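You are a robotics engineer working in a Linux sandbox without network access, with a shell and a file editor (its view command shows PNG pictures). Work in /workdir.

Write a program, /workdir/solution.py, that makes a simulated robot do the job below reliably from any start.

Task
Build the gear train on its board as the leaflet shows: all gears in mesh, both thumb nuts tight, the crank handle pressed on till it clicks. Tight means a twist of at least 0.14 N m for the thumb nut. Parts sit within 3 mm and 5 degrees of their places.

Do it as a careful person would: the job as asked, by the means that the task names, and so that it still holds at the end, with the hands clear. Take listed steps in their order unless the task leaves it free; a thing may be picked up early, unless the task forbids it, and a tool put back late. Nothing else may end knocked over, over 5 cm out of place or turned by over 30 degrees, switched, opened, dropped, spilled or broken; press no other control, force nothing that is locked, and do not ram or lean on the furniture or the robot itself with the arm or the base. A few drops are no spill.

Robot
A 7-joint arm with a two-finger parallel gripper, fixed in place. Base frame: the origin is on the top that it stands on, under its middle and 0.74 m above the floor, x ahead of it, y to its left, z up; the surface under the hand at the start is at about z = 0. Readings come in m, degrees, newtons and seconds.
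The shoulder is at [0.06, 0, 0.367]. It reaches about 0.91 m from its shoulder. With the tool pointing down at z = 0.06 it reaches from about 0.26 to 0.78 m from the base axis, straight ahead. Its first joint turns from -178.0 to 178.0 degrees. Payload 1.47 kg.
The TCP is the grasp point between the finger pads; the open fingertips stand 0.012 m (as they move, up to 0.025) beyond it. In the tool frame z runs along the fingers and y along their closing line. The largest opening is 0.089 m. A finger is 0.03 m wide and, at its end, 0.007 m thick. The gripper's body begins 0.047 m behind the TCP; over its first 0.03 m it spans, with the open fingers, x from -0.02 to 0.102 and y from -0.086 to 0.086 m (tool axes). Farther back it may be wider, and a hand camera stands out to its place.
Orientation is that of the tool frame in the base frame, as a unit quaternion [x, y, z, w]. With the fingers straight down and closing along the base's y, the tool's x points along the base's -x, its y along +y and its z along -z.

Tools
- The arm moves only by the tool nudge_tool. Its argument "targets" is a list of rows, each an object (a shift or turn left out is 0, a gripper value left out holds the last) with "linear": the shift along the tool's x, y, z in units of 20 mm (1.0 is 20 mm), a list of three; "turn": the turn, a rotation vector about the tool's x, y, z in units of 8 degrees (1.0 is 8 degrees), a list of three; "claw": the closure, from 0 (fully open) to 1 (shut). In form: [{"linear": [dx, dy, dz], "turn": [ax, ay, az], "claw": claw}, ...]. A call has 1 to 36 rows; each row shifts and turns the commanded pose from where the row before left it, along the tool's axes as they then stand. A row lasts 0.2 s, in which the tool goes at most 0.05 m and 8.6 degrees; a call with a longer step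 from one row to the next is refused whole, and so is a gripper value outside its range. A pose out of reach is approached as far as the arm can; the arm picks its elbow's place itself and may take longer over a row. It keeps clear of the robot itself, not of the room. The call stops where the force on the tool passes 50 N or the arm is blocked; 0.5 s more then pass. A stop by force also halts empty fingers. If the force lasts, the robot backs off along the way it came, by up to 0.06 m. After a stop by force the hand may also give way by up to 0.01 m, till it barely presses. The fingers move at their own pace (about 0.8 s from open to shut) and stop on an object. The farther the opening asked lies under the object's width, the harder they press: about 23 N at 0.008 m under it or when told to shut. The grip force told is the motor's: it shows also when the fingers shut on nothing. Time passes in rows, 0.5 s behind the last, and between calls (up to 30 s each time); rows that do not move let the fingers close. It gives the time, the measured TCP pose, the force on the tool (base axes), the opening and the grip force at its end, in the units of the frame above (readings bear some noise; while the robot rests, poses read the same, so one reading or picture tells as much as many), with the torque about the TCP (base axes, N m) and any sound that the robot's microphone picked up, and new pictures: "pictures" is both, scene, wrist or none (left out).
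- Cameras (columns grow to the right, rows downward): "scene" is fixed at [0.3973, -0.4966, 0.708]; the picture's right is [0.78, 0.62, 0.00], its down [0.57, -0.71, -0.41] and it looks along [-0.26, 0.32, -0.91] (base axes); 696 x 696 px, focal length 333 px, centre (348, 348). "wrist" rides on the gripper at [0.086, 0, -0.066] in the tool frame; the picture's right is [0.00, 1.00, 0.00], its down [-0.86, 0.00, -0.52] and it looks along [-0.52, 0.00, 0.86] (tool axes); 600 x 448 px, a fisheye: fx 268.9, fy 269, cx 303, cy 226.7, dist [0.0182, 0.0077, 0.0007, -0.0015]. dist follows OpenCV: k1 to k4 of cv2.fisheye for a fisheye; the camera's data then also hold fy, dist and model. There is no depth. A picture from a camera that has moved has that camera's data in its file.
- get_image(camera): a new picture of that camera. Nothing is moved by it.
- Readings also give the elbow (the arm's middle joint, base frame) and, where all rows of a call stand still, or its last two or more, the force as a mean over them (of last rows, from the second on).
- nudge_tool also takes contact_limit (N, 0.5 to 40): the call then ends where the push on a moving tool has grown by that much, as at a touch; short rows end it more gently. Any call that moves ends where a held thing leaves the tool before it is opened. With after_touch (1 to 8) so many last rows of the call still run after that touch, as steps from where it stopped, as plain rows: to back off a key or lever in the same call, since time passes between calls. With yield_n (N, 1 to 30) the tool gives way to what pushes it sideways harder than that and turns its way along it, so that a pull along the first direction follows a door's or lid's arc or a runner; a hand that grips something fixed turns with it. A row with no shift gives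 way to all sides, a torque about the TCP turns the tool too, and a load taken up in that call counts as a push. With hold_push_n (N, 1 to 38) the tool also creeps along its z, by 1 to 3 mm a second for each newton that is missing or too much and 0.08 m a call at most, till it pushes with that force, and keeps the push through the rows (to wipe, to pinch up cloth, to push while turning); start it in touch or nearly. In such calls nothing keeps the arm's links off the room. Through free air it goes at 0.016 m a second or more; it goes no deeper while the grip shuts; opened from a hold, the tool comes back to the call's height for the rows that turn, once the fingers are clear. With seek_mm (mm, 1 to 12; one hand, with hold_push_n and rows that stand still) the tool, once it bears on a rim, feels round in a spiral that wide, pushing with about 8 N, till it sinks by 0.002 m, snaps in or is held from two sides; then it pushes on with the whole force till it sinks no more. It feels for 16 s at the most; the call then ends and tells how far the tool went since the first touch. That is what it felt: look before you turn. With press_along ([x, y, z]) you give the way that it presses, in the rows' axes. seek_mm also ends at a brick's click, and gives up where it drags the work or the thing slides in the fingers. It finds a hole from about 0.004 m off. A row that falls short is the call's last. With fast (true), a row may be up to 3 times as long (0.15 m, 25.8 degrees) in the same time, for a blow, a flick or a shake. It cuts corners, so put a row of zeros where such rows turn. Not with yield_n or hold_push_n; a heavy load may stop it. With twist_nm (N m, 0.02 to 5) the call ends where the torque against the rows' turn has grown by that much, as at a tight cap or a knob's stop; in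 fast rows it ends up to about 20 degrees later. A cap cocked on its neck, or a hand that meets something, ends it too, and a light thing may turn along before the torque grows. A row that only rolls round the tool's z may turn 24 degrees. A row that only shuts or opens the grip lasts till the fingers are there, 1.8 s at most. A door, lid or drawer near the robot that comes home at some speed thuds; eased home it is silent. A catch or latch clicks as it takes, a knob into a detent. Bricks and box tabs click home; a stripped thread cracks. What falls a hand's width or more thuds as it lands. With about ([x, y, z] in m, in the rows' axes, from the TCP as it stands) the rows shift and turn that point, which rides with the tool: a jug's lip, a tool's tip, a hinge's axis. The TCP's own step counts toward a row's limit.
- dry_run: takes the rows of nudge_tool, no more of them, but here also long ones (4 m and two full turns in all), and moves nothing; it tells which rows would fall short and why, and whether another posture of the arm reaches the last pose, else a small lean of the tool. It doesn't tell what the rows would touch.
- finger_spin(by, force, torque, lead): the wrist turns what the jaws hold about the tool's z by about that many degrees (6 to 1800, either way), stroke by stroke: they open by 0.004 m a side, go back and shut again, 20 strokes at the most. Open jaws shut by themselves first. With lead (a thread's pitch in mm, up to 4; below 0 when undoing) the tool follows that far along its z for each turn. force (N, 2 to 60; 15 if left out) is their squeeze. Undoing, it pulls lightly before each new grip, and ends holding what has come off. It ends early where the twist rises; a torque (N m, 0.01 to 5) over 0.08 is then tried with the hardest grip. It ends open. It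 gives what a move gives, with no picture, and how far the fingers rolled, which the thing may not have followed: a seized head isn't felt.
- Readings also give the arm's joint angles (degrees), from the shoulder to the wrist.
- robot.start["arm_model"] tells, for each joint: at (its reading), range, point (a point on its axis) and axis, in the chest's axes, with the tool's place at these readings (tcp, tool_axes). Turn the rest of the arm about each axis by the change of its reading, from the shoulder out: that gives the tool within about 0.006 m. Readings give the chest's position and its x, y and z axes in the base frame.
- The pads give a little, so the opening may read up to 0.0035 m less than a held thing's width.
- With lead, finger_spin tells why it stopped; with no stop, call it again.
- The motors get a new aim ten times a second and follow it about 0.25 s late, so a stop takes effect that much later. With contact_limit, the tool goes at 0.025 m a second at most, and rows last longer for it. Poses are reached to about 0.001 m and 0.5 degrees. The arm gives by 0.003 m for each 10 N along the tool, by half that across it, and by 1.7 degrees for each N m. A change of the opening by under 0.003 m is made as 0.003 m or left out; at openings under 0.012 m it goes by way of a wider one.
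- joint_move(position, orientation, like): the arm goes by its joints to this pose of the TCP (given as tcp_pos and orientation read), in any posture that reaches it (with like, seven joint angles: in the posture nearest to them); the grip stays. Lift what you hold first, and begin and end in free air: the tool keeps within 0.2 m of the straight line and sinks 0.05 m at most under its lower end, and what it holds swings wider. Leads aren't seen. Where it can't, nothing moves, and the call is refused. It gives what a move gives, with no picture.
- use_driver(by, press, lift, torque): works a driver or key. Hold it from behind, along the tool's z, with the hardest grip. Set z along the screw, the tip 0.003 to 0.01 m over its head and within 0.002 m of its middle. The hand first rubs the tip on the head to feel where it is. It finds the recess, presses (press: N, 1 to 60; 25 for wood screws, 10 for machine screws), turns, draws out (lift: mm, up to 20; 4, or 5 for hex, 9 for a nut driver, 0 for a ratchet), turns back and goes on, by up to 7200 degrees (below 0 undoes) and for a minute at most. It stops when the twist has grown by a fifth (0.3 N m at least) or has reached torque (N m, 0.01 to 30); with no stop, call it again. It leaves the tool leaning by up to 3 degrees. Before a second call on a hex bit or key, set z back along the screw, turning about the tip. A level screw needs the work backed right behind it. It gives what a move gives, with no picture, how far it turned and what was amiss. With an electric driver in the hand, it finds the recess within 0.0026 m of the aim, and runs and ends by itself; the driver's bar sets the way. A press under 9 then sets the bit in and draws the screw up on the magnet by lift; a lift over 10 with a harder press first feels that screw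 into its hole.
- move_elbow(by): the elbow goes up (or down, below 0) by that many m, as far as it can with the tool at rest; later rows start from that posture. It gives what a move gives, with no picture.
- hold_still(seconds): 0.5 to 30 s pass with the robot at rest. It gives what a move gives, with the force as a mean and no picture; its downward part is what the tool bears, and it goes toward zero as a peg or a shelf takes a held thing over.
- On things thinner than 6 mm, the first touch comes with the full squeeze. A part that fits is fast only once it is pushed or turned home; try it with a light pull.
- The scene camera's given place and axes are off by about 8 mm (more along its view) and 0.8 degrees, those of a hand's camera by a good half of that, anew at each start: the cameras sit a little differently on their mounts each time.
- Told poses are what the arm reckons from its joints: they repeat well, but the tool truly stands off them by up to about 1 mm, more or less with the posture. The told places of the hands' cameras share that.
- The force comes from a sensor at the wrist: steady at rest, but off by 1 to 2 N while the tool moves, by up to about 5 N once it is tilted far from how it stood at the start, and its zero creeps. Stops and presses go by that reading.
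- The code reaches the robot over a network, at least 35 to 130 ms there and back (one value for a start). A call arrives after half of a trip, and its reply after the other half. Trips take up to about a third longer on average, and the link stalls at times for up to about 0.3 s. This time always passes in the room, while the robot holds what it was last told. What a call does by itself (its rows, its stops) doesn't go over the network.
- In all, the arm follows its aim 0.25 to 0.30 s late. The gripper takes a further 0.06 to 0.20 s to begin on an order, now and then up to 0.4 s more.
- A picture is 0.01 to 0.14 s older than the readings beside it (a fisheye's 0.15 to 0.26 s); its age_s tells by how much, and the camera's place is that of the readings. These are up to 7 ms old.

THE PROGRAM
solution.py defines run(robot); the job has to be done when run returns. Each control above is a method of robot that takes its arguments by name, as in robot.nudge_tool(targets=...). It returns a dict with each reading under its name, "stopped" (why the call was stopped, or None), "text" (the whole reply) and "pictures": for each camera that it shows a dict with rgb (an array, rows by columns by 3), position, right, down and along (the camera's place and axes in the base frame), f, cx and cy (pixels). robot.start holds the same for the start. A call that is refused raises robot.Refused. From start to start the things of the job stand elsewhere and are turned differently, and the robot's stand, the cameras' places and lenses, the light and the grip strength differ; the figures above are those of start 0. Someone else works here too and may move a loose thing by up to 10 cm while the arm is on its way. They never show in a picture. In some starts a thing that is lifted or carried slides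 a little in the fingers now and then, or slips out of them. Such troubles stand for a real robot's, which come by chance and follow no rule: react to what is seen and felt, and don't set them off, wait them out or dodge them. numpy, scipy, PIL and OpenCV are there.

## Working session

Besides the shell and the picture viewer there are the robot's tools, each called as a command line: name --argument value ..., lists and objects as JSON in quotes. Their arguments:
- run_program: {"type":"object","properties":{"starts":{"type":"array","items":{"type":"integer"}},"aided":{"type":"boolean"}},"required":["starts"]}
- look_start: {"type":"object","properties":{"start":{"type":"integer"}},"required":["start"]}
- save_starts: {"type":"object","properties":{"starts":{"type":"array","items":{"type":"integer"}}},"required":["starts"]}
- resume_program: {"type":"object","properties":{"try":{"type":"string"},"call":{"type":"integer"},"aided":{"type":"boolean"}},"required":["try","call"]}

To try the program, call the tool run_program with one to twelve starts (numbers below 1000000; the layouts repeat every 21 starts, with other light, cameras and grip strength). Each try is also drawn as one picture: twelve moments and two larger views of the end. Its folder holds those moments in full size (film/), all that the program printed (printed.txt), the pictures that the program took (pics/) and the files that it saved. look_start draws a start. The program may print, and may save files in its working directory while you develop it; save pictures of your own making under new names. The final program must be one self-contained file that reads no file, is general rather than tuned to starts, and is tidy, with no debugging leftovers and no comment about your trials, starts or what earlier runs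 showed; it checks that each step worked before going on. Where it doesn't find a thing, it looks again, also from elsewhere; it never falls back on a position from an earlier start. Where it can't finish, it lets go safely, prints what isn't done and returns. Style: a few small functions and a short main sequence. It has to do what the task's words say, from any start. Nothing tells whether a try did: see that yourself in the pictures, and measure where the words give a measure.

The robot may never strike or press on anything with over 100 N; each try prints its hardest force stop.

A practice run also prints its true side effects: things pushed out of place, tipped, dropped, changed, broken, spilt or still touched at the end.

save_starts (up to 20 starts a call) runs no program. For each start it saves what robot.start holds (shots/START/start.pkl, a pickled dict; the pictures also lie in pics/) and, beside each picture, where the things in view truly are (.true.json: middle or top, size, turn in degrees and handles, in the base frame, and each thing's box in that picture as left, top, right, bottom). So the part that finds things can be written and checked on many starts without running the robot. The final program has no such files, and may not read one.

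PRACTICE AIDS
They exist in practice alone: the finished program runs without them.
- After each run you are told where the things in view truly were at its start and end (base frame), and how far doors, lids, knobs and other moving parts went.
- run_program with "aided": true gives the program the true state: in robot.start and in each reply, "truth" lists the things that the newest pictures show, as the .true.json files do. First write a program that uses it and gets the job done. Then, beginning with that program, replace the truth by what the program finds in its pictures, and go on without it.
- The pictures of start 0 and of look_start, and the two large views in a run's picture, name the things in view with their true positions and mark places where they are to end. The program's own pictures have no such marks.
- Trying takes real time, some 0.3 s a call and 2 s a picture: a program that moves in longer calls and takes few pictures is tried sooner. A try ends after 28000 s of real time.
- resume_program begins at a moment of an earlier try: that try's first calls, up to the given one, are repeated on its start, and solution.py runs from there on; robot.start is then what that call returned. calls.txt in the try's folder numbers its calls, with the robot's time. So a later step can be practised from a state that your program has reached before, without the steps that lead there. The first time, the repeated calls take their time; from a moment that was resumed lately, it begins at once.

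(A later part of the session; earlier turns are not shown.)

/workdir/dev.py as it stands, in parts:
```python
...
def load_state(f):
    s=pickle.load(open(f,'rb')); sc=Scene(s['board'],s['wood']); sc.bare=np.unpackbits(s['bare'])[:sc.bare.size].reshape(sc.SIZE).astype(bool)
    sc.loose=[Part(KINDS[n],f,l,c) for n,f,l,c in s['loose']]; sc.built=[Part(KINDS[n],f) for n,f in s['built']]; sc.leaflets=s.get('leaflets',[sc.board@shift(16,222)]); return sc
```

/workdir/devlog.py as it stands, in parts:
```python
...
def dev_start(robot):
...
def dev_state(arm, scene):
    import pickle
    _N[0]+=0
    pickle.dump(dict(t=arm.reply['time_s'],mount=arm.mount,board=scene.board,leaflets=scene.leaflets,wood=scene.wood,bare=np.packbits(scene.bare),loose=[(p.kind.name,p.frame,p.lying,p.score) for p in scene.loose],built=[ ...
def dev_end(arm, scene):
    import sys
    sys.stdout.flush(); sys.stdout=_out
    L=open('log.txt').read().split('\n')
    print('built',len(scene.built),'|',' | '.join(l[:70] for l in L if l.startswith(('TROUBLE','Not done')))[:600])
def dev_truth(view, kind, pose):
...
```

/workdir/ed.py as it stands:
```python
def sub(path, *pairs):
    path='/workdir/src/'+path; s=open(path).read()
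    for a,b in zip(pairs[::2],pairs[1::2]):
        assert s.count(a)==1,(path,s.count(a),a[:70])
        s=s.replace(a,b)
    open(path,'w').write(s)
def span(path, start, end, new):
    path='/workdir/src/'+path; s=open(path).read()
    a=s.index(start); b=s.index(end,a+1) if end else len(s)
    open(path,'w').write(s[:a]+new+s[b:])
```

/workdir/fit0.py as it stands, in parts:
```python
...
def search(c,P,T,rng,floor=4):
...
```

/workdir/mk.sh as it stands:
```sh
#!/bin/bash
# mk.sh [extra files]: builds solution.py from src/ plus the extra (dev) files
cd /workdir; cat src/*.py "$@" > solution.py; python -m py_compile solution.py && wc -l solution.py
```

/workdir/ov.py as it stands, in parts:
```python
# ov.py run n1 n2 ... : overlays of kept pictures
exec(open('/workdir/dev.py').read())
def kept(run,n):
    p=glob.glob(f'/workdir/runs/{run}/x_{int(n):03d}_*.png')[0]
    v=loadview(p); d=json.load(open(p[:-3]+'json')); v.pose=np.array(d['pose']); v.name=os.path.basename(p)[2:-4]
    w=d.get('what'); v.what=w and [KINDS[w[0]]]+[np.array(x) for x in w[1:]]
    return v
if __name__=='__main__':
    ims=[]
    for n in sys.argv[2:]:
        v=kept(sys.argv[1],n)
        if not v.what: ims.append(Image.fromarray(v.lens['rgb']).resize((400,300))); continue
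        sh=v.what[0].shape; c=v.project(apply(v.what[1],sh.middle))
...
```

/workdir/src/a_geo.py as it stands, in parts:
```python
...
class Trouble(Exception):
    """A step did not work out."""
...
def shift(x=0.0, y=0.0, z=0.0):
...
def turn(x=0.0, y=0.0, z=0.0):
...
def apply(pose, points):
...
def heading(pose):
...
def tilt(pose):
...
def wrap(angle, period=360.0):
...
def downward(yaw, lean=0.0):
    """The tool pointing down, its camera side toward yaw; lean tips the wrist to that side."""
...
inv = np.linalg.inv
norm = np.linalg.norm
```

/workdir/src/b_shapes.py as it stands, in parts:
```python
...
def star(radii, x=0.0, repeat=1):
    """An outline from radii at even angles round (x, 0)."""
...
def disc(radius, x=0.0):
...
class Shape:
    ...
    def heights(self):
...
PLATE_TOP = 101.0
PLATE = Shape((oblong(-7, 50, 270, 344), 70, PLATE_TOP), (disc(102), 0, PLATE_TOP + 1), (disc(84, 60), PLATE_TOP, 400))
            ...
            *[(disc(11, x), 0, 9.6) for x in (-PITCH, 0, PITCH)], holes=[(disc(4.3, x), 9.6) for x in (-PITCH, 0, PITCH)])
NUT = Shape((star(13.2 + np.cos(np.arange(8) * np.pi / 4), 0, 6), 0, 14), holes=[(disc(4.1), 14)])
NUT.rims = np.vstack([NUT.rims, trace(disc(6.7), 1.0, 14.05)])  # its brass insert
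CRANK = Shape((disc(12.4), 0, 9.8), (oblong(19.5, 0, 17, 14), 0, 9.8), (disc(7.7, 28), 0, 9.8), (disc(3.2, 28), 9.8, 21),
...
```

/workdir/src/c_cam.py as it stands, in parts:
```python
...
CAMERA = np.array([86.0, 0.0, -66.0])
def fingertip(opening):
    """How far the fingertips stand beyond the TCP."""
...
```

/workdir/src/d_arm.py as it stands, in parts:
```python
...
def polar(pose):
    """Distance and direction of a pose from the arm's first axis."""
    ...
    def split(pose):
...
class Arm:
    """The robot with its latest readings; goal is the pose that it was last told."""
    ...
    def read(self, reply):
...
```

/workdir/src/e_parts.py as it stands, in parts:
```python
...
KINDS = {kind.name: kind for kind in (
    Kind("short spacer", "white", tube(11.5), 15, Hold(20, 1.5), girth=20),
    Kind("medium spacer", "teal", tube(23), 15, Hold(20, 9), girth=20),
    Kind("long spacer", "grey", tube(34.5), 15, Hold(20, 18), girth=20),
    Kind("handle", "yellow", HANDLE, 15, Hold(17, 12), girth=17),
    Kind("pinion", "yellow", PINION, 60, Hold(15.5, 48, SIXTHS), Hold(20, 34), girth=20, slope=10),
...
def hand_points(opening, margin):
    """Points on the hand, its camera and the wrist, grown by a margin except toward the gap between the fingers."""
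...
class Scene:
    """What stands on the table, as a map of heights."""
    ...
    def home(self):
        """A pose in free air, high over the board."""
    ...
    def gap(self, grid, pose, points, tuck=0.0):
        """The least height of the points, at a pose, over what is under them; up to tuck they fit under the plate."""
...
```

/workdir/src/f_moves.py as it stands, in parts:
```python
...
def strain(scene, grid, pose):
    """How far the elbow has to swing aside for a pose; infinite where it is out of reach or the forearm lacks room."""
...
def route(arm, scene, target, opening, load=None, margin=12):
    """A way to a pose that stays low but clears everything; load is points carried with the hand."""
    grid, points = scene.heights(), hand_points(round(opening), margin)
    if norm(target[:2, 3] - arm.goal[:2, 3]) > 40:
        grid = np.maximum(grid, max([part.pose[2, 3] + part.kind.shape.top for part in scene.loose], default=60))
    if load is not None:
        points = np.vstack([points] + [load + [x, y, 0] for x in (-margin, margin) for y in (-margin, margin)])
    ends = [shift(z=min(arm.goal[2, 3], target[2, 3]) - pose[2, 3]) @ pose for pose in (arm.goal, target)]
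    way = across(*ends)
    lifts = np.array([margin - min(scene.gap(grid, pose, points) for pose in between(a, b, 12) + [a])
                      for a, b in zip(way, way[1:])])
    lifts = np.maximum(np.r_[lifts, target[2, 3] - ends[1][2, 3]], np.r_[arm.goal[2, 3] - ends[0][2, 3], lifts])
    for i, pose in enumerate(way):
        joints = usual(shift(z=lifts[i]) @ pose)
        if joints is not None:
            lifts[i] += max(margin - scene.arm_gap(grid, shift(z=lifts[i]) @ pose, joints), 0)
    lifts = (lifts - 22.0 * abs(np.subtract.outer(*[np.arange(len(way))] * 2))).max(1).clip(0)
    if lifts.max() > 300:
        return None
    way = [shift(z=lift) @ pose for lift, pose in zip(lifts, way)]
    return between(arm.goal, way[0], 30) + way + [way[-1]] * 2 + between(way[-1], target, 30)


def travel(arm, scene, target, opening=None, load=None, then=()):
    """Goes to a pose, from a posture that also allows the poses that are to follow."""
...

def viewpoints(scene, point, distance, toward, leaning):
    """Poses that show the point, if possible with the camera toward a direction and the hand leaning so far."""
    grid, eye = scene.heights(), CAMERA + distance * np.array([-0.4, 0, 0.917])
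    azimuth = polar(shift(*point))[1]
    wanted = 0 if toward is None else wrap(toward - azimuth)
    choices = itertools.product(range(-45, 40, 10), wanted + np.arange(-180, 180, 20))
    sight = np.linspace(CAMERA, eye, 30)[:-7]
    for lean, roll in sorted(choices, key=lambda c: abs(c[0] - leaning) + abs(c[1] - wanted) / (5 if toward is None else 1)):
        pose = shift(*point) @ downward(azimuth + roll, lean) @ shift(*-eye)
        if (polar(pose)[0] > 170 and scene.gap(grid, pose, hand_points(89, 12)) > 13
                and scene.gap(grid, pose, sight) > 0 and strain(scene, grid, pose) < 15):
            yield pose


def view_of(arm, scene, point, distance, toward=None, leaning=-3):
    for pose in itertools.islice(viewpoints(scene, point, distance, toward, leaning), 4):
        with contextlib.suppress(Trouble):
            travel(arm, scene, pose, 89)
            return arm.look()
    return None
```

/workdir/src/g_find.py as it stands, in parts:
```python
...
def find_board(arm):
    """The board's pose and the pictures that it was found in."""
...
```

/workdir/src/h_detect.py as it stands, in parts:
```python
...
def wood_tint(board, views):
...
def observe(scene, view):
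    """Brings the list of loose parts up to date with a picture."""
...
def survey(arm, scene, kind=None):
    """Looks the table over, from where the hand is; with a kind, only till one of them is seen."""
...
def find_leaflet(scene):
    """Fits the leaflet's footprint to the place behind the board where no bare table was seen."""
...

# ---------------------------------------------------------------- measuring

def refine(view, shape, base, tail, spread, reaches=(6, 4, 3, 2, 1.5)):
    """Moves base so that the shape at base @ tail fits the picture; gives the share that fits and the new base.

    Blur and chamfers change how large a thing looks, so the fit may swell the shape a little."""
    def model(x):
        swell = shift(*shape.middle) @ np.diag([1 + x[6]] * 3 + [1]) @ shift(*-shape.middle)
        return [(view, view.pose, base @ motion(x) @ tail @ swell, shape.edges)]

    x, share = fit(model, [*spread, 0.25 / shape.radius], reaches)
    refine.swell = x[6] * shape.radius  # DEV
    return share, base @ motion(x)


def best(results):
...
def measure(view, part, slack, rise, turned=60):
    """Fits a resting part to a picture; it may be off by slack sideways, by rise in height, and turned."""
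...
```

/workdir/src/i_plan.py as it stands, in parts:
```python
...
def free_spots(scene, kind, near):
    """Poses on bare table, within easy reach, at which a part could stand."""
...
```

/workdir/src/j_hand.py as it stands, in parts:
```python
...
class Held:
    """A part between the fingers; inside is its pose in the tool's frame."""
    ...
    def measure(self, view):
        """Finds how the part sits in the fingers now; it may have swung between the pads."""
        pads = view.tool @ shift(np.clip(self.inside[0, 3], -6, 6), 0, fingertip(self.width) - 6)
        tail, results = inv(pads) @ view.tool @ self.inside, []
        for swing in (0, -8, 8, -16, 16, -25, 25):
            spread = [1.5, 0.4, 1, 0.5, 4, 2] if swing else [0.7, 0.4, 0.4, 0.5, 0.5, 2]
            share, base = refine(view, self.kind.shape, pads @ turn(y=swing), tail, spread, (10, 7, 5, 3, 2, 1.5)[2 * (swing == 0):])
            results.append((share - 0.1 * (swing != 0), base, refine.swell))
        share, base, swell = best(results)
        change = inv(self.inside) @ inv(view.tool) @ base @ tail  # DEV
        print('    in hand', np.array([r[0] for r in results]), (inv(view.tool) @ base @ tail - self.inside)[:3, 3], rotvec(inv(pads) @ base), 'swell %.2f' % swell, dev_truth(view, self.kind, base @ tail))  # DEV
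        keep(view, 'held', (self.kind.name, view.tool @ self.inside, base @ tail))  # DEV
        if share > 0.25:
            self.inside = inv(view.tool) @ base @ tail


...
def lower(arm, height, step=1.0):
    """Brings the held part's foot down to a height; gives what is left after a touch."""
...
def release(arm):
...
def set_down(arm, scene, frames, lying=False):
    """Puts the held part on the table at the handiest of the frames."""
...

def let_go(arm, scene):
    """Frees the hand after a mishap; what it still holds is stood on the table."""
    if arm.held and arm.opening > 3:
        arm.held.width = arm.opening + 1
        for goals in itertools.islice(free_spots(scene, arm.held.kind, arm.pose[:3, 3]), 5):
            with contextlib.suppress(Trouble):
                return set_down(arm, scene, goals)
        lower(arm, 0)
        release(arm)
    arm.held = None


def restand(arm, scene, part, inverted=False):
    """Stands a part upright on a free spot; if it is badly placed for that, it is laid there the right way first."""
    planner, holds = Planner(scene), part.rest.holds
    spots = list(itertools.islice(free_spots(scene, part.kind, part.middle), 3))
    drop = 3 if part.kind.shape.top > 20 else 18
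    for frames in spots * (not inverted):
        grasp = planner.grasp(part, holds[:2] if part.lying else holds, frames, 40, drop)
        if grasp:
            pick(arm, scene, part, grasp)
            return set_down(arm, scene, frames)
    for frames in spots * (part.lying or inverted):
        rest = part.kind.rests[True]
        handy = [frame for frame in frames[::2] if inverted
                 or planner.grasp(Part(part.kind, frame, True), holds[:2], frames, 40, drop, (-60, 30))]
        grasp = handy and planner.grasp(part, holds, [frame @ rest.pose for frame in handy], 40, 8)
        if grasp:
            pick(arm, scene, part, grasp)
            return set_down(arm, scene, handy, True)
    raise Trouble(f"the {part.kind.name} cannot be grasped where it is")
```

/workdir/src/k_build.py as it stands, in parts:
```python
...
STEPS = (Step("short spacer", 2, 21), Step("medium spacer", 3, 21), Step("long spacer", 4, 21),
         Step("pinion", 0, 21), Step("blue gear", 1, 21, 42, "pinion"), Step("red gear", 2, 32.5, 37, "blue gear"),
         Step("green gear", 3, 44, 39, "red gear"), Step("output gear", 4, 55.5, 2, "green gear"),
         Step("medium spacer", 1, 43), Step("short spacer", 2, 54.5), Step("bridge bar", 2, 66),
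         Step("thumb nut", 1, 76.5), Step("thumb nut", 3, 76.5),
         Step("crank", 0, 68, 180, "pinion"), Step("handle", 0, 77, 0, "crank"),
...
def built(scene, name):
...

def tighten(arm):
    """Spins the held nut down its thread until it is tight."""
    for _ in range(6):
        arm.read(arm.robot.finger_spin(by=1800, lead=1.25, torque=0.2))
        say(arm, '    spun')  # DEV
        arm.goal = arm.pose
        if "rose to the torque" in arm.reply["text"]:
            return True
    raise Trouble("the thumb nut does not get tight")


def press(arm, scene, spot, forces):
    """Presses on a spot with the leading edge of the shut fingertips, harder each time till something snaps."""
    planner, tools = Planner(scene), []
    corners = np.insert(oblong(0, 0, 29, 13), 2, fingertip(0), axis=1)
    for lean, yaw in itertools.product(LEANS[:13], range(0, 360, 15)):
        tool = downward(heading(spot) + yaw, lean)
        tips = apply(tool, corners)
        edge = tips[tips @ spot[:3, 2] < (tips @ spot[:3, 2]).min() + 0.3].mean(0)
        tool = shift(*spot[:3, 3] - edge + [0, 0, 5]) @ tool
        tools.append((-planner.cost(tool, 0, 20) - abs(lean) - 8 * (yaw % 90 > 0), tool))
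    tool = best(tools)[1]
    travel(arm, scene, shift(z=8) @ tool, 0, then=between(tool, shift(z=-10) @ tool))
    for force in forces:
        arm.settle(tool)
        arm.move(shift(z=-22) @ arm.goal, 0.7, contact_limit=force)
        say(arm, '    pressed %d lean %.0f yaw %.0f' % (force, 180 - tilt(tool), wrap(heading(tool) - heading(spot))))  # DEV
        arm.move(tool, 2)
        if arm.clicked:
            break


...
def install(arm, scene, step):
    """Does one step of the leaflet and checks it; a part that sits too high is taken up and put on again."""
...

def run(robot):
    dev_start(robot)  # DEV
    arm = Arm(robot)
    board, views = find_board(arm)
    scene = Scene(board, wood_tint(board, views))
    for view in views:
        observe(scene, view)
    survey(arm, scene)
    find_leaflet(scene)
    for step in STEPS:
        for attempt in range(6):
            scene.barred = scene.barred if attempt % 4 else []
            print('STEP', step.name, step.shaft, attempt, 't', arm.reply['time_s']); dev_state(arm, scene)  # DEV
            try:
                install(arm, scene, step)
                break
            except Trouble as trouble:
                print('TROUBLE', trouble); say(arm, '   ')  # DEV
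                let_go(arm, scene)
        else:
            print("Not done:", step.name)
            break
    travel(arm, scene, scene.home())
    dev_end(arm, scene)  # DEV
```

```bash
cd /workdir && cat > theld.py <<'E'
__name__='x'
exec(open('/workdir/ov.py').read())
import re, io, contextlib
def say(*a): pass
def keep(*a): pass
def dev_truth(*a): return ''
cases=[]
for run in sorted(os.listdir('runs')):
    if run<'016' or not os.path.exists(f'runs/{run}/log.txt'): continue
    L=open(f'runs/{run}/log.txt').read().split('\n')
    for a,b in zip(L,L[1:]):
        m=re.search(r'in hand.*TRUE-fit \[([^]]*)\] tilt (\d+)',a)
        if m and '_held' in b: cases.append((run,int(re.search(r'x_(\d+)',b).group(1)),np.array(m.group(1).split(),float),int(m.group(2))))
cases=[c for c in cases if not sys.argv[1:] or c[0][:3] in sys.argv[1:]]
W={k.name:k.rests[0].holds[0].width for k in KINDS.values()}
R=[]
for run,n,T,tl in cases:
    v=kept(run,n); kind,prior,fit_=v.what
    true=apply(inv(v.tool)@fit_,kind.shape.middle)+T
    h=Held(kind,inv(v.tool)@prior,W[kind.name])
    with contextlib.redirect_stdout(io.StringIO()): h.measure(v)
    e=true-apply(h.inside,kind.shape.middle); moved=true-apply(inv(v.tool)@prior,kind.shape.middle)
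    R.append(e)
    if norm(e-T)>0.3 or norm(e[[0,2]])>1.3: print(run,n,kind.name,'moved',moved.round(1),'old',T,'new',e.round(1),'tilt',tl,round(tilt(v.tool@h.inside)))
R=np.array(R); print(len(R),'mean',R.mean(0),'rms',np.sqrt((R**2).mean(0)),'old rms',np.sqrt(np.mean([c[2]**2 for c in cases],0)))
E
python - <<'E'
from ed import *
sub('h_detect.py','''def refine(view, shape, base, tail, spread, reaches=(6, 4, 3, 2, 1.5)):''','''def refine(view, shape, base, tail, spread, reaches=(6, 4, 3, 2, 1.5), give=0.25):''',
'''so the fit may swell the shape a little."""''','''so the fit may swell the shape by about give."""''',
'''np.diag([1 + x[6]] * 3 + [1])''','''np.diag([1 + (x[6] - 0.08) / shape.radius] * 3 + [1])''',
'''[*spread, 0.25 / shape.radius]''','''[*spread, give]''','''x[6] * shape.radius  # DEV''','''x[6]  # DEV''')
sub('b_shapes.py','star(13.2 + np.cos','star(13.05 + np.cos','disc(6.7), 1.0, 14.05','disc(6.63), 1.0, 14.05')
span('j_hand.py','''        """Finds how the part sits''','''        change = inv''','''        """Finds how the part sits in the fingers now; it may have slid or swung between the pads."""
        pads = view.tool @ shift(np.clip(self.inside[0, 3], -6, 6), 0, fingertip(self.width) - 6)
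        shape, tail = self.kind.shape, inv(pads) @ view.tool @ self.inside
        share, base = refine(view, shape, pads, tail, [0.7, 0.4, 0.4, 0.5, 0.5, 2], (5, 3, 2, 1.5))
        results = [(share + 0.1 * (1 if norm((base - pads)[:3, 3]) < 1 else -1), base, refine.swell)]
        for swing in (0, -8, 8, -16, 16, -25, 25):
            share, base = refine(view, shape, pads @ turn(y=swing), tail, [1, 0.4, 3, 0.5, 4 if swing else 0.5, 2],
                                 (10, 7, 5, 3, 2, 1.5), 0.04)
            results.append((share - 0.1 * (swing != 0), base, refine.swell))
        share, base, swell = best(results)
''')
E
sed -n 1,40p ed.py; time python theld.py
```

```text
def sub(path, *pairs):
    path='/workdir/src/'+path; s=open(path).read()
    for a,b in zip(pairs[::2],pairs[1::2]):
        assert s.count(a)==1,(path,s.count(a),a[:70])
        s=s.replace(a,b)
    open(path,'w').write(s)
def span(path, start, end, new):
    path='/workdir/src/'+path; s=open(path).read()
    a=s.index(start); b=s.index(end,a+1) if end else len(s)
    open(path,'w').write(s[:a]+new+s[b:])
016_start0 26 short spacer moved [ 0.6  0.4 -0.1] old [-0.3  0.1 -0.4] new [ 0.5  0.1 -1.5] tilt 0 0
016_start0 68 crank moved [-0.8  0.7 -1.3] old [-0.6  0.4 -1.2] new [-0.6  0.4 -1.2] tilt 1 0
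016_start0 73 handle moved [-0.7  0.6  0.2] old [-4.3  0.6  2. ] new [-4.1  0.6  1.5] tilt 1 18
016_start0 80 handle moved [0.2 0.3 1.5] old [-1.6  0.4  0.4] new [ 0.2  0.4 -1.7] tilt 1 0
016_start2 74 handle moved [ 1.8  0.5 -0.2] old [ 0.7  0.3 -1.1] new [ 1.5  0.2 -2. ] tilt 90 92
016_start2 77 handle moved [ 0.7 -0.3  0.1] old [-0.6  0.5  0.6] new [ 0.2 -0.  -2.2] tilt 0 0
018_start2 10 handle moved [ 0.3  0.9 -1.3] old [ 0.3  0.8 -1.3] new [ 0.3  0.8 -1.3] tilt 2 0
018_start2 12 handle moved [ 1.7  0.  -3.3] old [ 2.6  0.2 -2.7] new [ 2.5  0.1 -2.9] tilt 5 0
018_start2 13 handle moved [ 2.  -0.2 -2.9] old [ 1.8 -0.  -3. ] new [ 1.8  0.  -3. ] tilt 2 0
018_start2 23 handle moved [ 0.4 -0.1 -3.3] old [ 1.3 -0.  -2.8] new [-0.1 -0.1 -1.2] tilt 2 0
018_start2 29 handle moved [ 0.9 -0.4 -2.4] old [ 1.6 -0.1 -2.1] new [ 1.5 -0.  -2.1] tilt 4 0
018_start2 33 handle moved [ 1.4 -0.3 -1.5] old [ 1.2 -0.5 -1.5] new [ 1.2 -0.5 -1.5] tilt 3 0
020_start0 31 long spacer moved [ 1.5 -0.2 -0.2] old [ 0.5  0.1 -0.5] new [ 1.   0.1 -1.1] tilt 0 1
020_start0 52 short spacer moved [ 1.4  0.2 -0.5] old [ 0.5  0.4 -1.1] new [ 1.4  0.4 -2. ] tilt 0 5
020_start0 65 crank moved [-0.5 -0.3  0. ] old [-1.3  0.7 -0.2] new [-1.2  0.7 -0.5] tilt 0 0
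020_start14 41 pinion moved [-0.4  0.  -0.2] old [0.8 0.6 0. ] new [0.4 0.6 0.6] tilt 0 1
020_start14 54 output gear moved [-0.1  0.2  3.6] old [-0.8  0.4  0.3] new [ 0.   0.4 -0.6] tilt 1 1
020_start14 58 medium spacer moved [ 0.4  0.2 -2.4] old [ 1.5  0.1 -2. ] new [-0.1  0.1 -0.3] tilt 1 1
020_start14 59 medium spacer moved [ 2.2 -0.1 -2.3] old [ 2.5 -0.  -2.1] new [ 2.5 -0.  -2.1] tilt 0 0
020_start14 60 medium spacer moved [ 2.1  0.4 -2. ] old [ 1.9  0.6 -2. ] new [ 1.9  0.6 -2. ] tilt 1 1
020_start14 71 thumb nut moved [ 0.4 -0.3 -4.3] old [ 3.1 -0.5 -3.3] new [ 0.4 -0.4 -0.6] tilt 0 0
020_start14 76 thumb nut moved [ 0.9  0.2 -2.9] old [ 2.5  0.  -2.3] new [ 1.2  0.1 -1. ] tilt 1 0
020_start3 51 medium spacer moved [ 1.7 -0.5 -0.7] old [ 1.1  0.2 -0.9] new [ 1.1  0.2 -0.9] tilt 1 0
020_start3 52 medium spacer moved [ 1.   1.5 -1.2] old [ 1.   0.8 -1.2] new [ 1.   0.8 -1.2] tilt 1 0
020_start6 28 medium spacer moved [ 1.4  0.4 -0.7] old [ 1.2  0.5 -0.8] new [ 1.2  0.5 -0.8] tilt 0 1
020_start6 34 pinion moved [ 0.5 -0.2 -1. ] old [ 1.1 -0.2 -0.9] new [ 1.1 -0.2 -0.9] tilt 0 0
114 mean [ 0.18  0.11 -0.53] rms [0.8  0.44 0.87] old rms [0.91 0.44 0.93]
real	0m20.216s
user	0m20.072s
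sys	0m0.092s
```

```bash
cd /workdir && python - <<'E'
from ed import *
sub('j_hand.py','norm((base - pads)[:3, 3]) < 1 else','norm((base - pads)[:3, 3]) < 1.2 else')
sub('f_moves.py','''    grid, points = scene.heights(), hand_points(round(opening), margin)
''','''    grid, points = scene.heights(), hand_points(round(opening), margin)
    grid[grid == PLATE.top] = PLATE_TOP  # the column is passed by, not flown over
''')
span('f_moves.py','def viewpoints','def view_of','''def viewpoints(scene, point, distance, toward, leaning):
    """Poses that show the point, if possible with the camera toward a direction and the hand leaning so far."""
    grid, azimuth = scene.heights(), polar(shift(*point))[1]
    wanted = 0 if toward is None else wrap(toward - azimuth)
    choices = itertools.product(range(-45, 30, 10), range(-180, 180, 20), (0, 40, 80))
    for lean, roll, back in sorted(choices, key=lambda c: abs(c[0] - leaning) + abs(c[1]) / (5 if toward is None else 1) + c[2]):
        eye = CAMERA + (distance + back) * np.array([-0.4, 0, 0.917])
        pose = shift(*point) @ downward(azimuth + wanted + roll, lean) @ shift(*-eye)
        if (polar(pose)[0] > 170 and scene.gap(grid, pose, np.linspace(CAMERA, eye, 30)[:-7]) > 0
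                and scene.gap(grid, pose, hand_points(89, 12)) > 13 and strain(scene, grid, pose) < 15):
            yield pose


''')
span('k_build.py','def tighten','def press','''def tighten(arm):
    """Sets the held nut on its thread and spins it down until it is tight."""
    lower(arm, (arm.pose @ arm.held.inside)[2, 3] - 4, 0.7)
    for _ in range(6):
        arm.read(arm.robot.finger_spin(by=1800, lead=1.25, torque=0.2))
        say(arm, '    spun')  # DEV
        arm.goal = arm.pose
        if arm.opening < arm.held.width - 3:
            break
        if "rose to the torque" in arm.reply["text"]:
            return True
    release(arm)
    raise Trouble("the thumb nut does not get tight")


''')
E
./mk.sh devlog.py; python - <<'E'
exec(open('/workdir/dev.py').read())
sc=load_state('/workdir/runs/020_start14/state_1038.pkl')
c=[p for p in sc.loose if p.kind.name=='crank'][0]
for t in (None,-170,50):
  t0=time.time()
  for pose in itertools.islice(viewpoints(sc,c.middle,170,t,-3),2): print(t,pose[:3,3],180-tilt(pose),wrap(heading(pose)-polar(pose)[1]),apply(pose,CAMERA),round(time.time()-t0,2))
E
```

```text
1454 solution.py
None [  87.55 -186.78  126.06] 24.99999999999997 0.0 [ 103.   -291.49  149.53] 0.02
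None [  69.61 -186.28  126.06] 24.99999999999997 -14.56264851750717 [  48.32 -289.95  149.53] 0.03
-170 [ 127.91 -163.31  124.37] 24.999999999999943 -142.57810837922773 [  84.56 -138.29  220.53] 0.01
-170 [  46.79 -175.25  126.06] 24.99999999999997 -35.690737063175135 [ -21.24 -256.32  149.53] 0.01
50 [  43.82 -178.79  164.37] 24.99999999999997 145.1706453802746 [  75.99 -140.45  260.53] 0.02
50 [ 124.77 -161.5   126.06] 24.99999999999997 38.14731268687183 [ 216.42 -214.42  149.53] 0.03
```

```bash
cd /workdir && python - <<'E'
from ed import *
span('k_build.py','def run(robot)',None,'''def persist(arm, scene, step):
    """Tries a step till it is done; tells whether it is."""
    for attempt in range(8):
        scene.barred = scene.barred if attempt % 4 else []
        print('STEP', step.name, step.shaft, attempt, 't', arm.reply['time_s']); dev_state(arm, scene)  # DEV
        try:
            install(arm, scene, step)
            return True
        except (Trouble, arm.robot.Refused) as trouble:
            print(f"Setback: {trouble}")
            say(arm, '   ')  # DEV
            let_go(arm, scene)
    return False


def run(robot):
    dev_start(robot)  # DEV
    arm, todo = Arm(robot), list(STEPS)
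    with contextlib.suppress(Trouble, robot.Refused):
        scene = look_over(arm)
        while todo and persist(arm, scene, todo[0]):
            todo.pop(0)
        travel(arm, scene, scene.home(), 89)
    print("Not done: " + ", ".join(step.name for step in todo) if todo else "The gear train is built.")
    dev_end(arm, scene)  # DEV
''')
sub('h_detect.py','''

# ---------------------------------------------------------------- measuring
''','''

def look_over(arm):
    """Finds the board, the loose parts and the leaflet."""
    board, views = find_board(arm)
    scene = Scene(board, wood_tint(board, views))
    for view in views:
        observe(scene, view)
    survey(arm, scene)
    find_leaflet(scene)
    return scene


# ---------------------------------------------------------------- measuring
''')
span('j_hand.py','def let_go','def restand','''def let_go(arm, scene):
    """Frees the hand after a mishap; what it still holds is stood on the table."""
    if arm.held and arm.opening > 3:
        arm.held.width = arm.opening + 1
        for goals in itertools.islice(free_spots(scene, arm.held.kind, arm.pose[:3, 3]), 6):
            with contextlib.suppress(Trouble):
                return set_down(arm, scene, goals)
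        with contextlib.suppress(Trouble):
            lower(arm, 0)
        release(arm)
    arm.held = None


''')
E
sed -i "s/l.startswith(('TROUBLE','Not done'))/l.startswith(('Setback','Not done'))/" devlog.py
cat > chk.py <<'E'
"""chk.py RUN : one line per start with setbacks"""
import sys,glob,re
for d in sorted(glob.glob(f'/workdir/runs/{sys.argv[1]}_start*'),key=lambda d:int(d.split('start')[-1])):
    L=open(d+'/log.txt').read().split('\n'); out=[]; step=''
    for l in L:
        if l.startswith('STEP'): step=l
        if l.startswith(('Setback','Not done','The gear')): out.append(('[%s] '%step[5:] if l[0]=='S' else '')+l.replace('Setback: ','')[:60])
    print(d.split('/')[-1],' | '.join(out)[:900])
E
./mk.sh devlog.py
```

```text
1467 solution.py
```

run_program --starts '[1,3,6,7,10,14,15,18]' --aided true

```text
start 1: the program ran to its end; ended at 1217 s after 562 calls; force stops 0; side effects: none; picture: runs/021_start1/film.png
truly, at the start (base frame, m): drive pinion middle [0.436, 0.17, 0.029], turned 31.0 degrees; double gear middle [0.109, 0.474, 0.011], turned -3.0 degrees; double gear middle [0.333, 0.229, 0.011], turned -59.0 degrees; double gear middle [0.036, 0.344, 0.011], turned -43.0 degrees; output gear middle [0.165, 0.299, 0.012], turned -1.0 degrees; short spacer middle [0.414, 0.121, 0.006], turned -77.0 degrees; short spacer middle [0.469, 0.108, 0.006], turned 106.0 degrees; medium spacer middle [0.526, -0.378, 0.012], turned 138.0 degrees; medium spacer middle [0.641, -0.268, 0.012], turned 176.0 degrees; long spacer middle [0.504, -0.208, 0.017], turned 7.0 degrees; bridge bar middle [0.644, -0.035, 0.005], turned -39.0 degrees; hand crank middle [0.683, -0.151, 0.011], turned -78.0 degrees; output pointer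 middle [0.807, -0.256, 0.005], turned 79.0 degrees; thumb nut middle [0.536, 0.043, 0.007], turned -59.0 degrees; thumb nut middle [0.58, -0.168, 0.007], turned 144.0 degrees; crank handle middle [0.563, -0.062, 0.009], turned 139.0 degrees
truly, at the end (base frame, m): drive pinion middle [0.251, 0.117, 0.05], turned 9.0 degrees; double gear middle [0.288, 0.08, 0.032], turned -121.0 degrees; double gear middle [0.325, 0.043, 0.043], turned -128.0 degrees; double gear middle [0.362, 0.005, 0.055], turned -126.0 degrees; output gear middle [0.4, -0.032, 0.067], turned -42.0 degrees; medium spacer middle [0.288, 0.079, 0.055], turned -145.0 degrees; bridge bar middle [0.325, 0.042, 0.071], turned -45.0 degrees; hand crank middle [0.243, 0.127, 0.079], turned 129.0 degrees; output pointer middle [0.409, -0.04, 0.073], turned -42.0 degrees; thumb nut middle [0.288, 0.08, 0.084], turned -44.0 degrees; thumb nut middle [0.363, 0.005, 0.084], turned -163.0 degrees; crank handle middle [0.232, 0.14, 0.09], turned 177.0 degrees; gear train leaflet middle [0.551, 0.268, 0.133], turned -45.0 degrees
built 16 | Setback: the green gear is not in the fingers

start 3: the program ran to its end; ended at 1405 s after 674 calls; force stops 0; side effects: none; picture: runs/021_start3/film.png
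truly, at the start (base frame, m): drive pinion middle [0.339, -0.072, 0.029], turned 83.0 degrees; double gear middle [0.398, 0.202, 0.011], turned 44.0 degrees; double gear middle [0.2, 0.056, 0.011], turned -48.0 degrees; double gear middle [0.263, 0.213, 0.011], turned 10.0 degrees; output gear middle [0.39, 0.053, 0.012], turned -93.0 degrees; short spacer middle [0.238, -0.455, 0.006], turned 3.0 degrees; short spacer middle [0.213, -0.402, 0.006], turned -77.0 degrees; medium spacer middle [0.312, -0.729, 0.012], turned 134.0 degrees; medium spacer middle [0.372, -0.497, 0.012], turned 54.0 degrees; long spacer middle [0.033, -0.233, 0.017], turned -22.0 degrees; bridge bar middle [0.345, -0.356, 0.005], turned 42.0 degrees; hand crank middle [0.313, -0.503, 0.011], turned 119.0 degrees; output pointer middle [0.052, -0.461, 0.005], turned 156.0 degrees; thumb nut middle [0.311, -0.148, 0.007], turned -131.0 degrees; thumb nut middle [0.207, -0.597, 0.007], turned -115.0 degrees; crank handle middle [0.42, -0.654, 0.009], turned -141.0 degrees
truly, at the end (base frame, m): drive pinion middle [0.21, -0.095, 0.05], turned 26.0 degrees; double gear middle [0.21, -0.147, 0.032], turned -46.0 degrees; double gear middle [0.21, -0.2, 0.043], turned -113.0 degrees; double gear middle [0.21, -0.252, 0.055], turned -111.0 degrees; output gear middle [0.21, -0.305, 0.067], turned 153.0 degrees; medium spacer middle [0.21, -0.147, 0.055], turned 162.0 degrees; bridge bar middle [0.21, -0.2, 0.071], turned 90.0 degrees; hand crank middle [0.211, -0.082, 0.079], turned 86.0 degrees; output pointer middle [0.211, -0.317, 0.073], turned -87.0 degrees; thumb nut middle [0.21, -0.147, 0.084], turned -148.0 degrees; thumb nut middle [0.21, -0.253, 0.084], turned -148.0 degrees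; crank handle middle [0.212, -0.065, 0.09], turned -56.0 degrees; gear train leaflet middle [0.521, -0.243, 0.133], turned -89.0 degrees
built 16 | Setback: the long spacer is not in the fingers | Setback: the medium spacer does not go onto its shaft

start 6: the program ran to its end; ended at 553 s after 351 calls; force stops 0; side effects: none; picture: runs/021_start6/film.png
truly, at the start (base frame, m): drive pinion middle [0.373, 0.119, 0.029], turned -161.0 degrees; double gear middle [0.464, 0.278, 0.011], turned 116.0 degrees; double gear middle [0.17, 0.12, 0.011], turned -37.0 degrees; double gear middle [0.205, 0.289, 0.011], turned -55.0 degrees; output gear middle [0.406, 0.012, 0.012], turned 172.0 degrees; short spacer middle [0.383, -0.462, 0.006], turned 128.0 degrees; short spacer middle [0.39, -0.358, 0.006], turned -112.0 degrees; medium spacer middle [0.166, -0.103, 0.012], turned -110.0 degrees; medium spacer middle [0.139, -0.169, 0.012], turned -147.0 degrees; long spacer middle [0.364, -0.212, 0.017], turned -153.0 degrees; bridge bar middle [0.4, -0.289, 0.005], turned 24.0 degrees; hand crank middle [0.418, -0.098, 0.011], turned 164.0 degrees; output pointer middle [0.436, -0.182, 0.005], turned -97.0 degrees; thumb nut middle [0.395, -0.532, 0.007], turned -39.0 degrees; thumb nut middle [0.211, -0.444, 0.007], turned 113.0 degrees; crank handle middle [0.285, -0.383, 0.009], turned -68.0 degrees
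truly, at the end (base frame, m): drive pinion middle [0.26, -0.045, 0.05], turned 153.0 degrees; double gear middle [0.26, -0.097, 0.032], turned 10.0 degrees; double gear middle [0.26, -0.15, 0.044], turned -52.0 degrees; double gear middle [0.26, -0.202, 0.055], turned -171.0 degrees; output gear middle [0.26, -0.255, 0.068], turned 153.0 degrees; short spacer middle [0.383, -0.462, 0.006], turned 128.0 degrees; medium spacer middle [0.166, -0.103, 0.012], turned -110.0 degrees; bridge bar middle [0.4, -0.289, 0.005], turned 24.0 degrees; hand crank middle [0.418, -0.098, 0.011], turned 164.0 degrees; output pointer middle [0.436, -0.182, 0.005], turned -97.0 degrees; thumb nut middle [0.395, -0.532, 0.007], turned -39.0 degrees; thumb nut middle [0.211, -0.444, 0.007], turned 113.0 degrees; crank handle middle [0.285, -0.383, 0.009], turned -68.0 degrees; gear train leaflet middle [0.579, -0.15, 0.133], turned -90.0 degrees
built 8 | Setback: the way is barred | Setback: the long spacer is not in the fingers | Setback: the way is barred | Setback: the medium spacer cannot be grasped where it is | Setback: the medium spacer cannot be grasped where it is | Setback: the medium spacer cannot be grasped where it is | Setback: the way is barred | Setback: the medium spacer cannot be grasped where it is | Setback: the medium spacer cannot be grasped where it is | Setback: the medium spacer cannot be grasped where it is | Not done: medium spacer, short spacer, bridge bar, thumb nut, thumb nu

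start 7: the program ran to its end; ended at 2346 s after 1148 calls; force stops 0; side effects: none; picture: runs/021_start7/film.png
truly, at the start (base frame, m): drive pinion middle [0.379, 0.289, 0.029], turned 168.0 degrees; double gear middle [0.478, 0.708, 0.011], turned -32.0 degrees; double gear middle [0.173, 0.549, 0.011], turned -26.0 degrees; double gear middle [0.187, 0.71, 0.011], turned 37.0 degrees; output gear middle [0.417, 0.553, 0.012], turned -104.0 degrees; short spacer middle [0.26, -0.042, 0.006], turned 127.0 degrees; short spacer middle [0.442, 0.057, 0.006], turned 56.0 degrees; medium spacer middle [0.322, 0.067, 0.012], turned -120.0 degrees; medium spacer middle [0.373, 0.12, 0.012], turned 3.0 degrees; long spacer middle [0.429, -0.166, 0.017], turned -83.0 degrees; bridge bar middle [0.049, 0.273, 0.005], turned 22.0 degrees; hand crank middle [0.413, -0.099, 0.011], turned 109.0 degrees; output pointer middle [0.378, 0.222, 0.005], turned 130.0 degrees; thumb nut middle [0.207, 0.038, 0.007], turned -76.0 degrees; thumb nut middle [0.264, -0.165, 0.007], turned 106.0 degrees; crank handle middle [0.419, 0.154, 0.009], turned 144.0 degrees
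truly, at the end (base frame, m): drive pinion middle [0.26, 0.405, 0.05], turned -151.0 degrees; double gear middle [0.26, 0.353, 0.032], turned 13.0 degrees; double gear middle [0.26, 0.3, 0.043], turned -53.0 degrees; double gear middle [0.26, 0.247, 0.055], turned 9.0 degrees; output gear middle [0.26, 0.195, 0.068], turned -148.0 degrees; medium spacer middle [0.26, 0.353, 0.055], turned 47.0 degrees; bridge bar middle [0.26, 0.3, 0.071], turned 90.0 degrees; hand crank middle [0.088, 0.481, 0.011], turned 0.0 degrees; output pointer middle [0.378, 0.222, 0.005], turned 130.0 degrees; thumb nut middle [0.26, 0.247, 0.084], turned 33.0 degrees; thumb nut middle [0.26, 0.353, 0.084], turned -147.0 degrees; crank handle middle [0.26, 0.435, 0.031], turned 142.0 degrees; gear train leaflet middle [0.579, 0.3, 0.133], turned -90.0 degrees
solution.py:824: RuntimeWarning: divide by zero encountered in scalar divide
  if 0.35 < area / plan.mask(kind.shape, part.pose).sum() / plan.CELL ** 2 < 2:
built 14 | Setback: the way is barred | Setback: the way is barred | Setback: the way is barred | Setback: the way is barred | Setback: the handle is not in its place | Setback: the handle is not in the fingers | Setback: the handle cannot be grasped where it is | Setback: the handle cannot be grasped where it is | Setback: the handle cannot be grasped where it is | Setback: the handle is not in the fingers | Setback: the handle is not in the fingers | Setback: no handle was found | Not done: handle, pointer

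start 10: the program ran to its end; ended at 1000 s after 626 calls; force stops 0; side effects: none; picture: runs/021_start10/film.png
truly, at the start (base frame, m): drive pinion middle [0.366, -0.17, 0.029], turned -129.0 degrees; double gear middle [0.382, 0.124, 0.011], turned 103.0 degrees; double gear middle [0.19, 0.0, 0.011], turned -34.0 degrees; double gear middle [0.182, 0.205, 0.011], turned -99.0 degrees; output gear middle [0.343, -0.004, 0.012], turned 74.0 degrees; short spacer middle [0.389, -0.267, 0.006], turned 24.0 degrees; short spacer middle [0.33, -0.459, 0.006], turned 11.0 degrees; medium spacer middle [0.318, -0.221, 0.012], turned -178.0 degrees; medium spacer middle [0.107, -0.34, 0.012], turned -64.0 degrees; long spacer middle [0.07, -0.423, 0.017], turned -125.0 degrees; bridge bar middle [0.074, -0.231, 0.005], turned 64.0 degrees; hand crank middle [0.144, -0.6, 0.011], turned -68.0 degrees; output pointer middle [0.31, -0.577, 0.005], turned -129.0 degrees; thumb nut middle [0.314, -0.349, 0.007], turned 131.0 degrees; thumb nut middle [0.355, -0.697, 0.007], turned -8.0 degrees; crank handle middle [0.293, -0.423, 0.009], turned 85.0 degrees
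truly, at the end (base frame, m): drive pinion middle [0.21, -0.145, 0.05], turned -149.0 degrees; double gear middle [0.332, 0.031, 0.024], turned 84.0 degrees; double gear middle [0.19, 0.0, 0.011], turned -34.0 degrees; double gear middle [0.182, 0.205, 0.011], turned -99.0 degrees; output gear middle [0.343, -0.004, 0.012], turned 74.0 degrees; short spacer middle [0.389, -0.267, 0.006], turned 24.0 degrees; short spacer middle [0.21, -0.25, 0.027], turned 10.0 degrees; medium spacer middle [0.21, -0.302, 0.033], turned 168.0 degrees; medium spacer middle [0.107, -0.34, 0.012], turned -64.0 degrees; long spacer middle [0.21, -0.355, 0.038], turned -95.0 degrees; bridge bar middle [0.074, -0.231, 0.005], turned 64.0 degrees; hand crank middle [0.144, -0.6, 0.011], turned -68.0 degrees; output pointer middle [0.31, -0.577, 0.005], turned -129.0 degrees; thumb nut middle [0.314, -0.349, 0.007], turned 131.0 degrees; thumb nut middle [0.355, -0.697, 0.007], turned -8.0 degrees; crank handle middle [0.293, -0.423, 0.009], turned 85.0 degrees
built 4 | Setback: the blue gear is not in the fingers | Setback: no blue gear was found | Setback: no blue gear was found | Setback: no blue gear was found | Setback: no blue gear was found | Setback: no blue gear was found | Setback: no blue gear was found | Setback: no blue gear was found | Not done: blue gear, red gear, green gear, output gear, medium spacer,

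start 14: the program ran to its end; ended at 2067 s after 1035 calls; force stops 0; side effects: none; picture: runs/021_start14/film.png
truly, at the start (base frame, m): drive pinion middle [0.42, -0.05, 0.029], turned 40.0 degrees; double gear middle [0.435, 0.291, 0.011], turned -68.0 degrees; double gear middle [0.169, 0.131, 0.011], turned -7.0 degrees; double gear middle [0.218, 0.3, 0.011], turned 17.0 degrees; output gear middle [0.393, 0.101, 0.012], turned 170.0 degrees; short spacer middle [0.127, -0.554, 0.006], turned 150.0 degrees; short spacer middle [0.229, -0.384, 0.006], turned 89.0 degrees; medium spacer middle [0.419, -0.159, 0.012], turned -33.0 degrees; medium spacer middle [0.364, -0.395, 0.012], turned 77.0 degrees; long spacer middle [0.098, -0.46, 0.017], turned 34.0 degrees; bridge bar middle [0.408, -0.267, 0.005], turned 48.0 degrees; hand crank middle [0.08, -0.137, 0.011], turned -178.0 degrees; output pointer middle [0.461, -0.417, 0.005], turned 19.0 degrees; thumb nut middle [0.424, -0.514, 0.007], turned -60.0 degrees; thumb nut middle [0.274, -0.684, 0.007], turned -166.0 degrees; crank handle middle [0.262, -0.43, 0.009], turned -62.0 degrees
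truly, at the end (base frame, m): drive pinion middle [0.26, -0.045, 0.05], turned -34.0 degrees; double gear middle [0.26, -0.097, 0.032], turned -166.0 degrees; double gear middle [0.26, -0.15, 0.043], turned -113.0 degrees; double gear middle [0.26, -0.203, 0.055], turned -112.0 degrees; output gear middle [0.26, -0.255, 0.068], turned 142.0 degrees; medium spacer middle [0.26, -0.097, 0.055], turned 105.0 degrees; bridge bar middle [0.26, -0.15, 0.071], turned -90.0 degrees; hand crank middle [0.261, -0.032, 0.079], turned 86.0 degrees; output pointer middle [0.241, -0.41, 0.005], turned 120.0 degrees; thumb nut middle [0.26, -0.097, 0.084], turned -28.0 degrees; thumb nut middle [0.26, -0.203, 0.084], turned -147.0 degrees; crank handle middle [0.262, -0.015, 0.09], turned -36.0 degrees; gear train leaflet middle [0.579, -0.15, 0.133], turned -90.0 degrees
built 15 | Setback: the pinion has slid in the fingers | Setback: the pointer does not go onto its shaft | Setback: the pointer does not go onto its shaft | Setback: the pointer does not go onto its shaft | Setback: the pointer does not go onto its shaft | Setback: the pointer does not go onto its shaft | Setback: the pointer does not go onto its shaft | Setback: the pointer does not go onto its shaft | Setback: the pointer does not go onto its shaft | Not done: pointer

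start 15: the program ran to its end; ended at 464 s after 278 calls; force stops 0; side effects: none; picture: runs/021_start15/film.png
truly, at the start (base frame, m): drive pinion middle [0.489, 0.214, 0.029], turned 179.0 degrees; double gear middle [0.34, 0.334, 0.011], turned 50.0 degrees; double gear middle [0.262, 0.187, 0.011], turned -29.0 degrees; double gear middle [0.142, 0.332, 0.011], turned -23.0 degrees; output gear middle [0.399, -0.054, 0.012], turned 71.0 degrees; short spacer middle [0.546, -0.373, 0.006], turned 169.0 degrees; short spacer middle [0.278, -0.46, 0.006], turned 145.0 degrees; medium spacer middle [0.424, -0.134, 0.012], turned 99.0 degrees; medium spacer middle [0.181, -0.309, 0.012], turned 9.0 degrees; long spacer middle [0.317, -0.489, 0.017], turned 178.0 degrees; bridge bar middle [0.375, -0.339, 0.005], turned 96.0 degrees; hand crank middle [0.083, -0.159, 0.011], turned -75.0 degrees; output pointer middle [0.204, -0.414, 0.005], turned 158.0 degrees; thumb nut middle [0.243, -0.319, 0.007], turned 149.0 degrees; thumb nut middle [0.475, -0.365, 0.007], turned -70.0 degrees; crank handle middle [0.358, -0.172, 0.009], turned 159.0 degrees
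truly, at the end (base frame, m): drive pinion middle [0.441, 0.221, 0.013], turned 172.0 degrees; double gear middle [0.34, 0.334, 0.011], turned 50.0 degrees; double gear middle [0.262, 0.187, 0.011], turned -29.0 degrees; double gear middle [0.142, 0.332, 0.011], turned -23.0 degrees; output gear middle [0.399, -0.054, 0.012], turned 71.0 degrees; short spacer middle [0.26, -0.1, 0.027], turned -145.0 degrees; short spacer middle [0.278, -0.46, 0.006], turned 145.0 degrees; medium spacer middle [0.26, -0.152, 0.033], turned 114.0 degrees; medium spacer middle [0.181, -0.309, 0.012], turned 9.0 degrees; long spacer middle [0.26, -0.205, 0.038], turned -165.0 degrees; bridge bar middle [0.375, -0.339, 0.005], turned 96.0 degrees; hand crank middle [0.083, -0.159, 0.011], turned -75.0 degrees; output pointer middle [0.204, -0.414, 0.005], turned 158.0 degrees; thumb nut middle [0.243, -0.319, 0.007], turned 149.0 degrees; thumb nut middle [0.475, -0.365, 0.007], turned -70.0 degrees; crank handle middle [0.358, -0.172, 0.009], turned 159.0 degrees
built 3 | Setback: the pinion is not in the fingers | Setback: the pinion is not in the fingers | Setback: the pinion is not in the fingers | Setback: the way is barred | Setback: the way is barred | Setback: the pinion is not in the fingers | Setback: the pinion is not in the fingers | Setback: the pinion cannot be grasped where it is | Not done: pinion, blue gear, red gear, green gear, output gear, medium

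start 18: the program crashed; ended at 543 s after 349 calls; force stops 0; side effects: none; picture: runs/021_start18/film.png
truly, at the start (base frame, m): drive pinion middle [0.573, -0.055, 0.029], turned 100.0 degrees; double gear middle [0.085, 0.4, 0.011], turned -19.0 degrees; double gear middle [0.19, 0.142, 0.011], turned -9.0 degrees; double gear middle [0.27, 0.272, 0.011], turned 118.0 degrees; output gear middle [0.469, 0.045, 0.012], turned -27.0 degrees; short spacer middle [0.712, -0.252, 0.006], turned 4.0 degrees; short spacer middle [0.422, -0.261, 0.006], turned -59.0 degrees; medium spacer middle [0.592, -0.194, 0.012], turned 179.0 degrees; medium spacer middle [0.352, -0.305, 0.012], turned 98.0 degrees; long spacer middle [0.615, -0.263, 0.017], turned -176.0 degrees; bridge bar middle [0.318, -0.078, 0.005], turned -35.0 degrees; hand crank middle [0.732, -0.185, 0.011], turned -90.0 degrees; output pointer middle [0.762, -0.334, 0.005], turned -81.0 degrees; thumb nut middle [0.64, -0.317, 0.007], turned -179.0 degrees; thumb nut middle [0.656, -0.425, 0.007], turned 172.0 degrees; crank handle middle [0.371, -0.158, 0.009], turned -120.0 degrees
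truly, at the end (base frame, m): drive pinion middle [0.321, 0.046, 0.05], turned 140.0 degrees; double gear middle [0.358, 0.009, 0.032], turned -126.0 degrees; double gear middle [0.396, -0.028, 0.043], turned -41.0 degrees; double gear middle [0.433, -0.066, 0.055], turned 55.0 degrees; output gear middle [0.47, -0.103, 0.068], turned -43.0 degrees; short spacer middle [0.396, -0.028, 0.06], turned -44.0 degrees; medium spacer middle [0.359, 0.009, 0.055], turned 129.0 degrees; long spacer middle [0.47, -0.103, 0.038], turned -161.0 degrees; bridge bar middle [0.318, -0.078, 0.005], turned -35.0 degrees; hand crank middle [0.732, -0.185, 0.011], turned -90.0 degrees; output pointer middle [0.762, -0.334, 0.005], turned -81.0 degrees; thumb nut middle [0.64, -0.317, 0.007], turned -179.0 degrees; thumb nut middle [0.656, -0.425, 0.007], turned 172.0 degrees; crank handle middle [0.371, -0.158, 0.009], turned -120.0 degrees; gear train leaflet middle [0.601, 0.173, 0.133], turned -48.0 degrees
Traceback (most recent call last):
  File "solution.py", line 1414, in run
    while todo and persist(arm, scene, todo[0]):
                   ~~~~~~~^^^^^^^^^^^^^^^^^^^^^
  File "solution.py", line 1400, in persist
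    install(arm, scene, step)
    ~~~~~~~^^^^^^^^^^^^^^^^^^
  File "solution.py", line 1368, in install
    fetch(arm, scene, step)
    ~~~~~^^^^^^^^^^^^^^^^^^
  File "solution.py", line 1358, in fetch
    return pick(arm, scene, part, grasp)
  File "solution.py", line 1109, in pick
    arm.follow([grasp.entry] * (arm.pose[2, 3] < grasp.entry[2, 3]) + [above])
               ~~~~~~~~~~~~~~^~~~~~~~~~~~~~~~~~~~~~~~~~~~~~~~~~~~~~
TypeError: can't multiply sequence by non-int of type 'numpy.bool'
```

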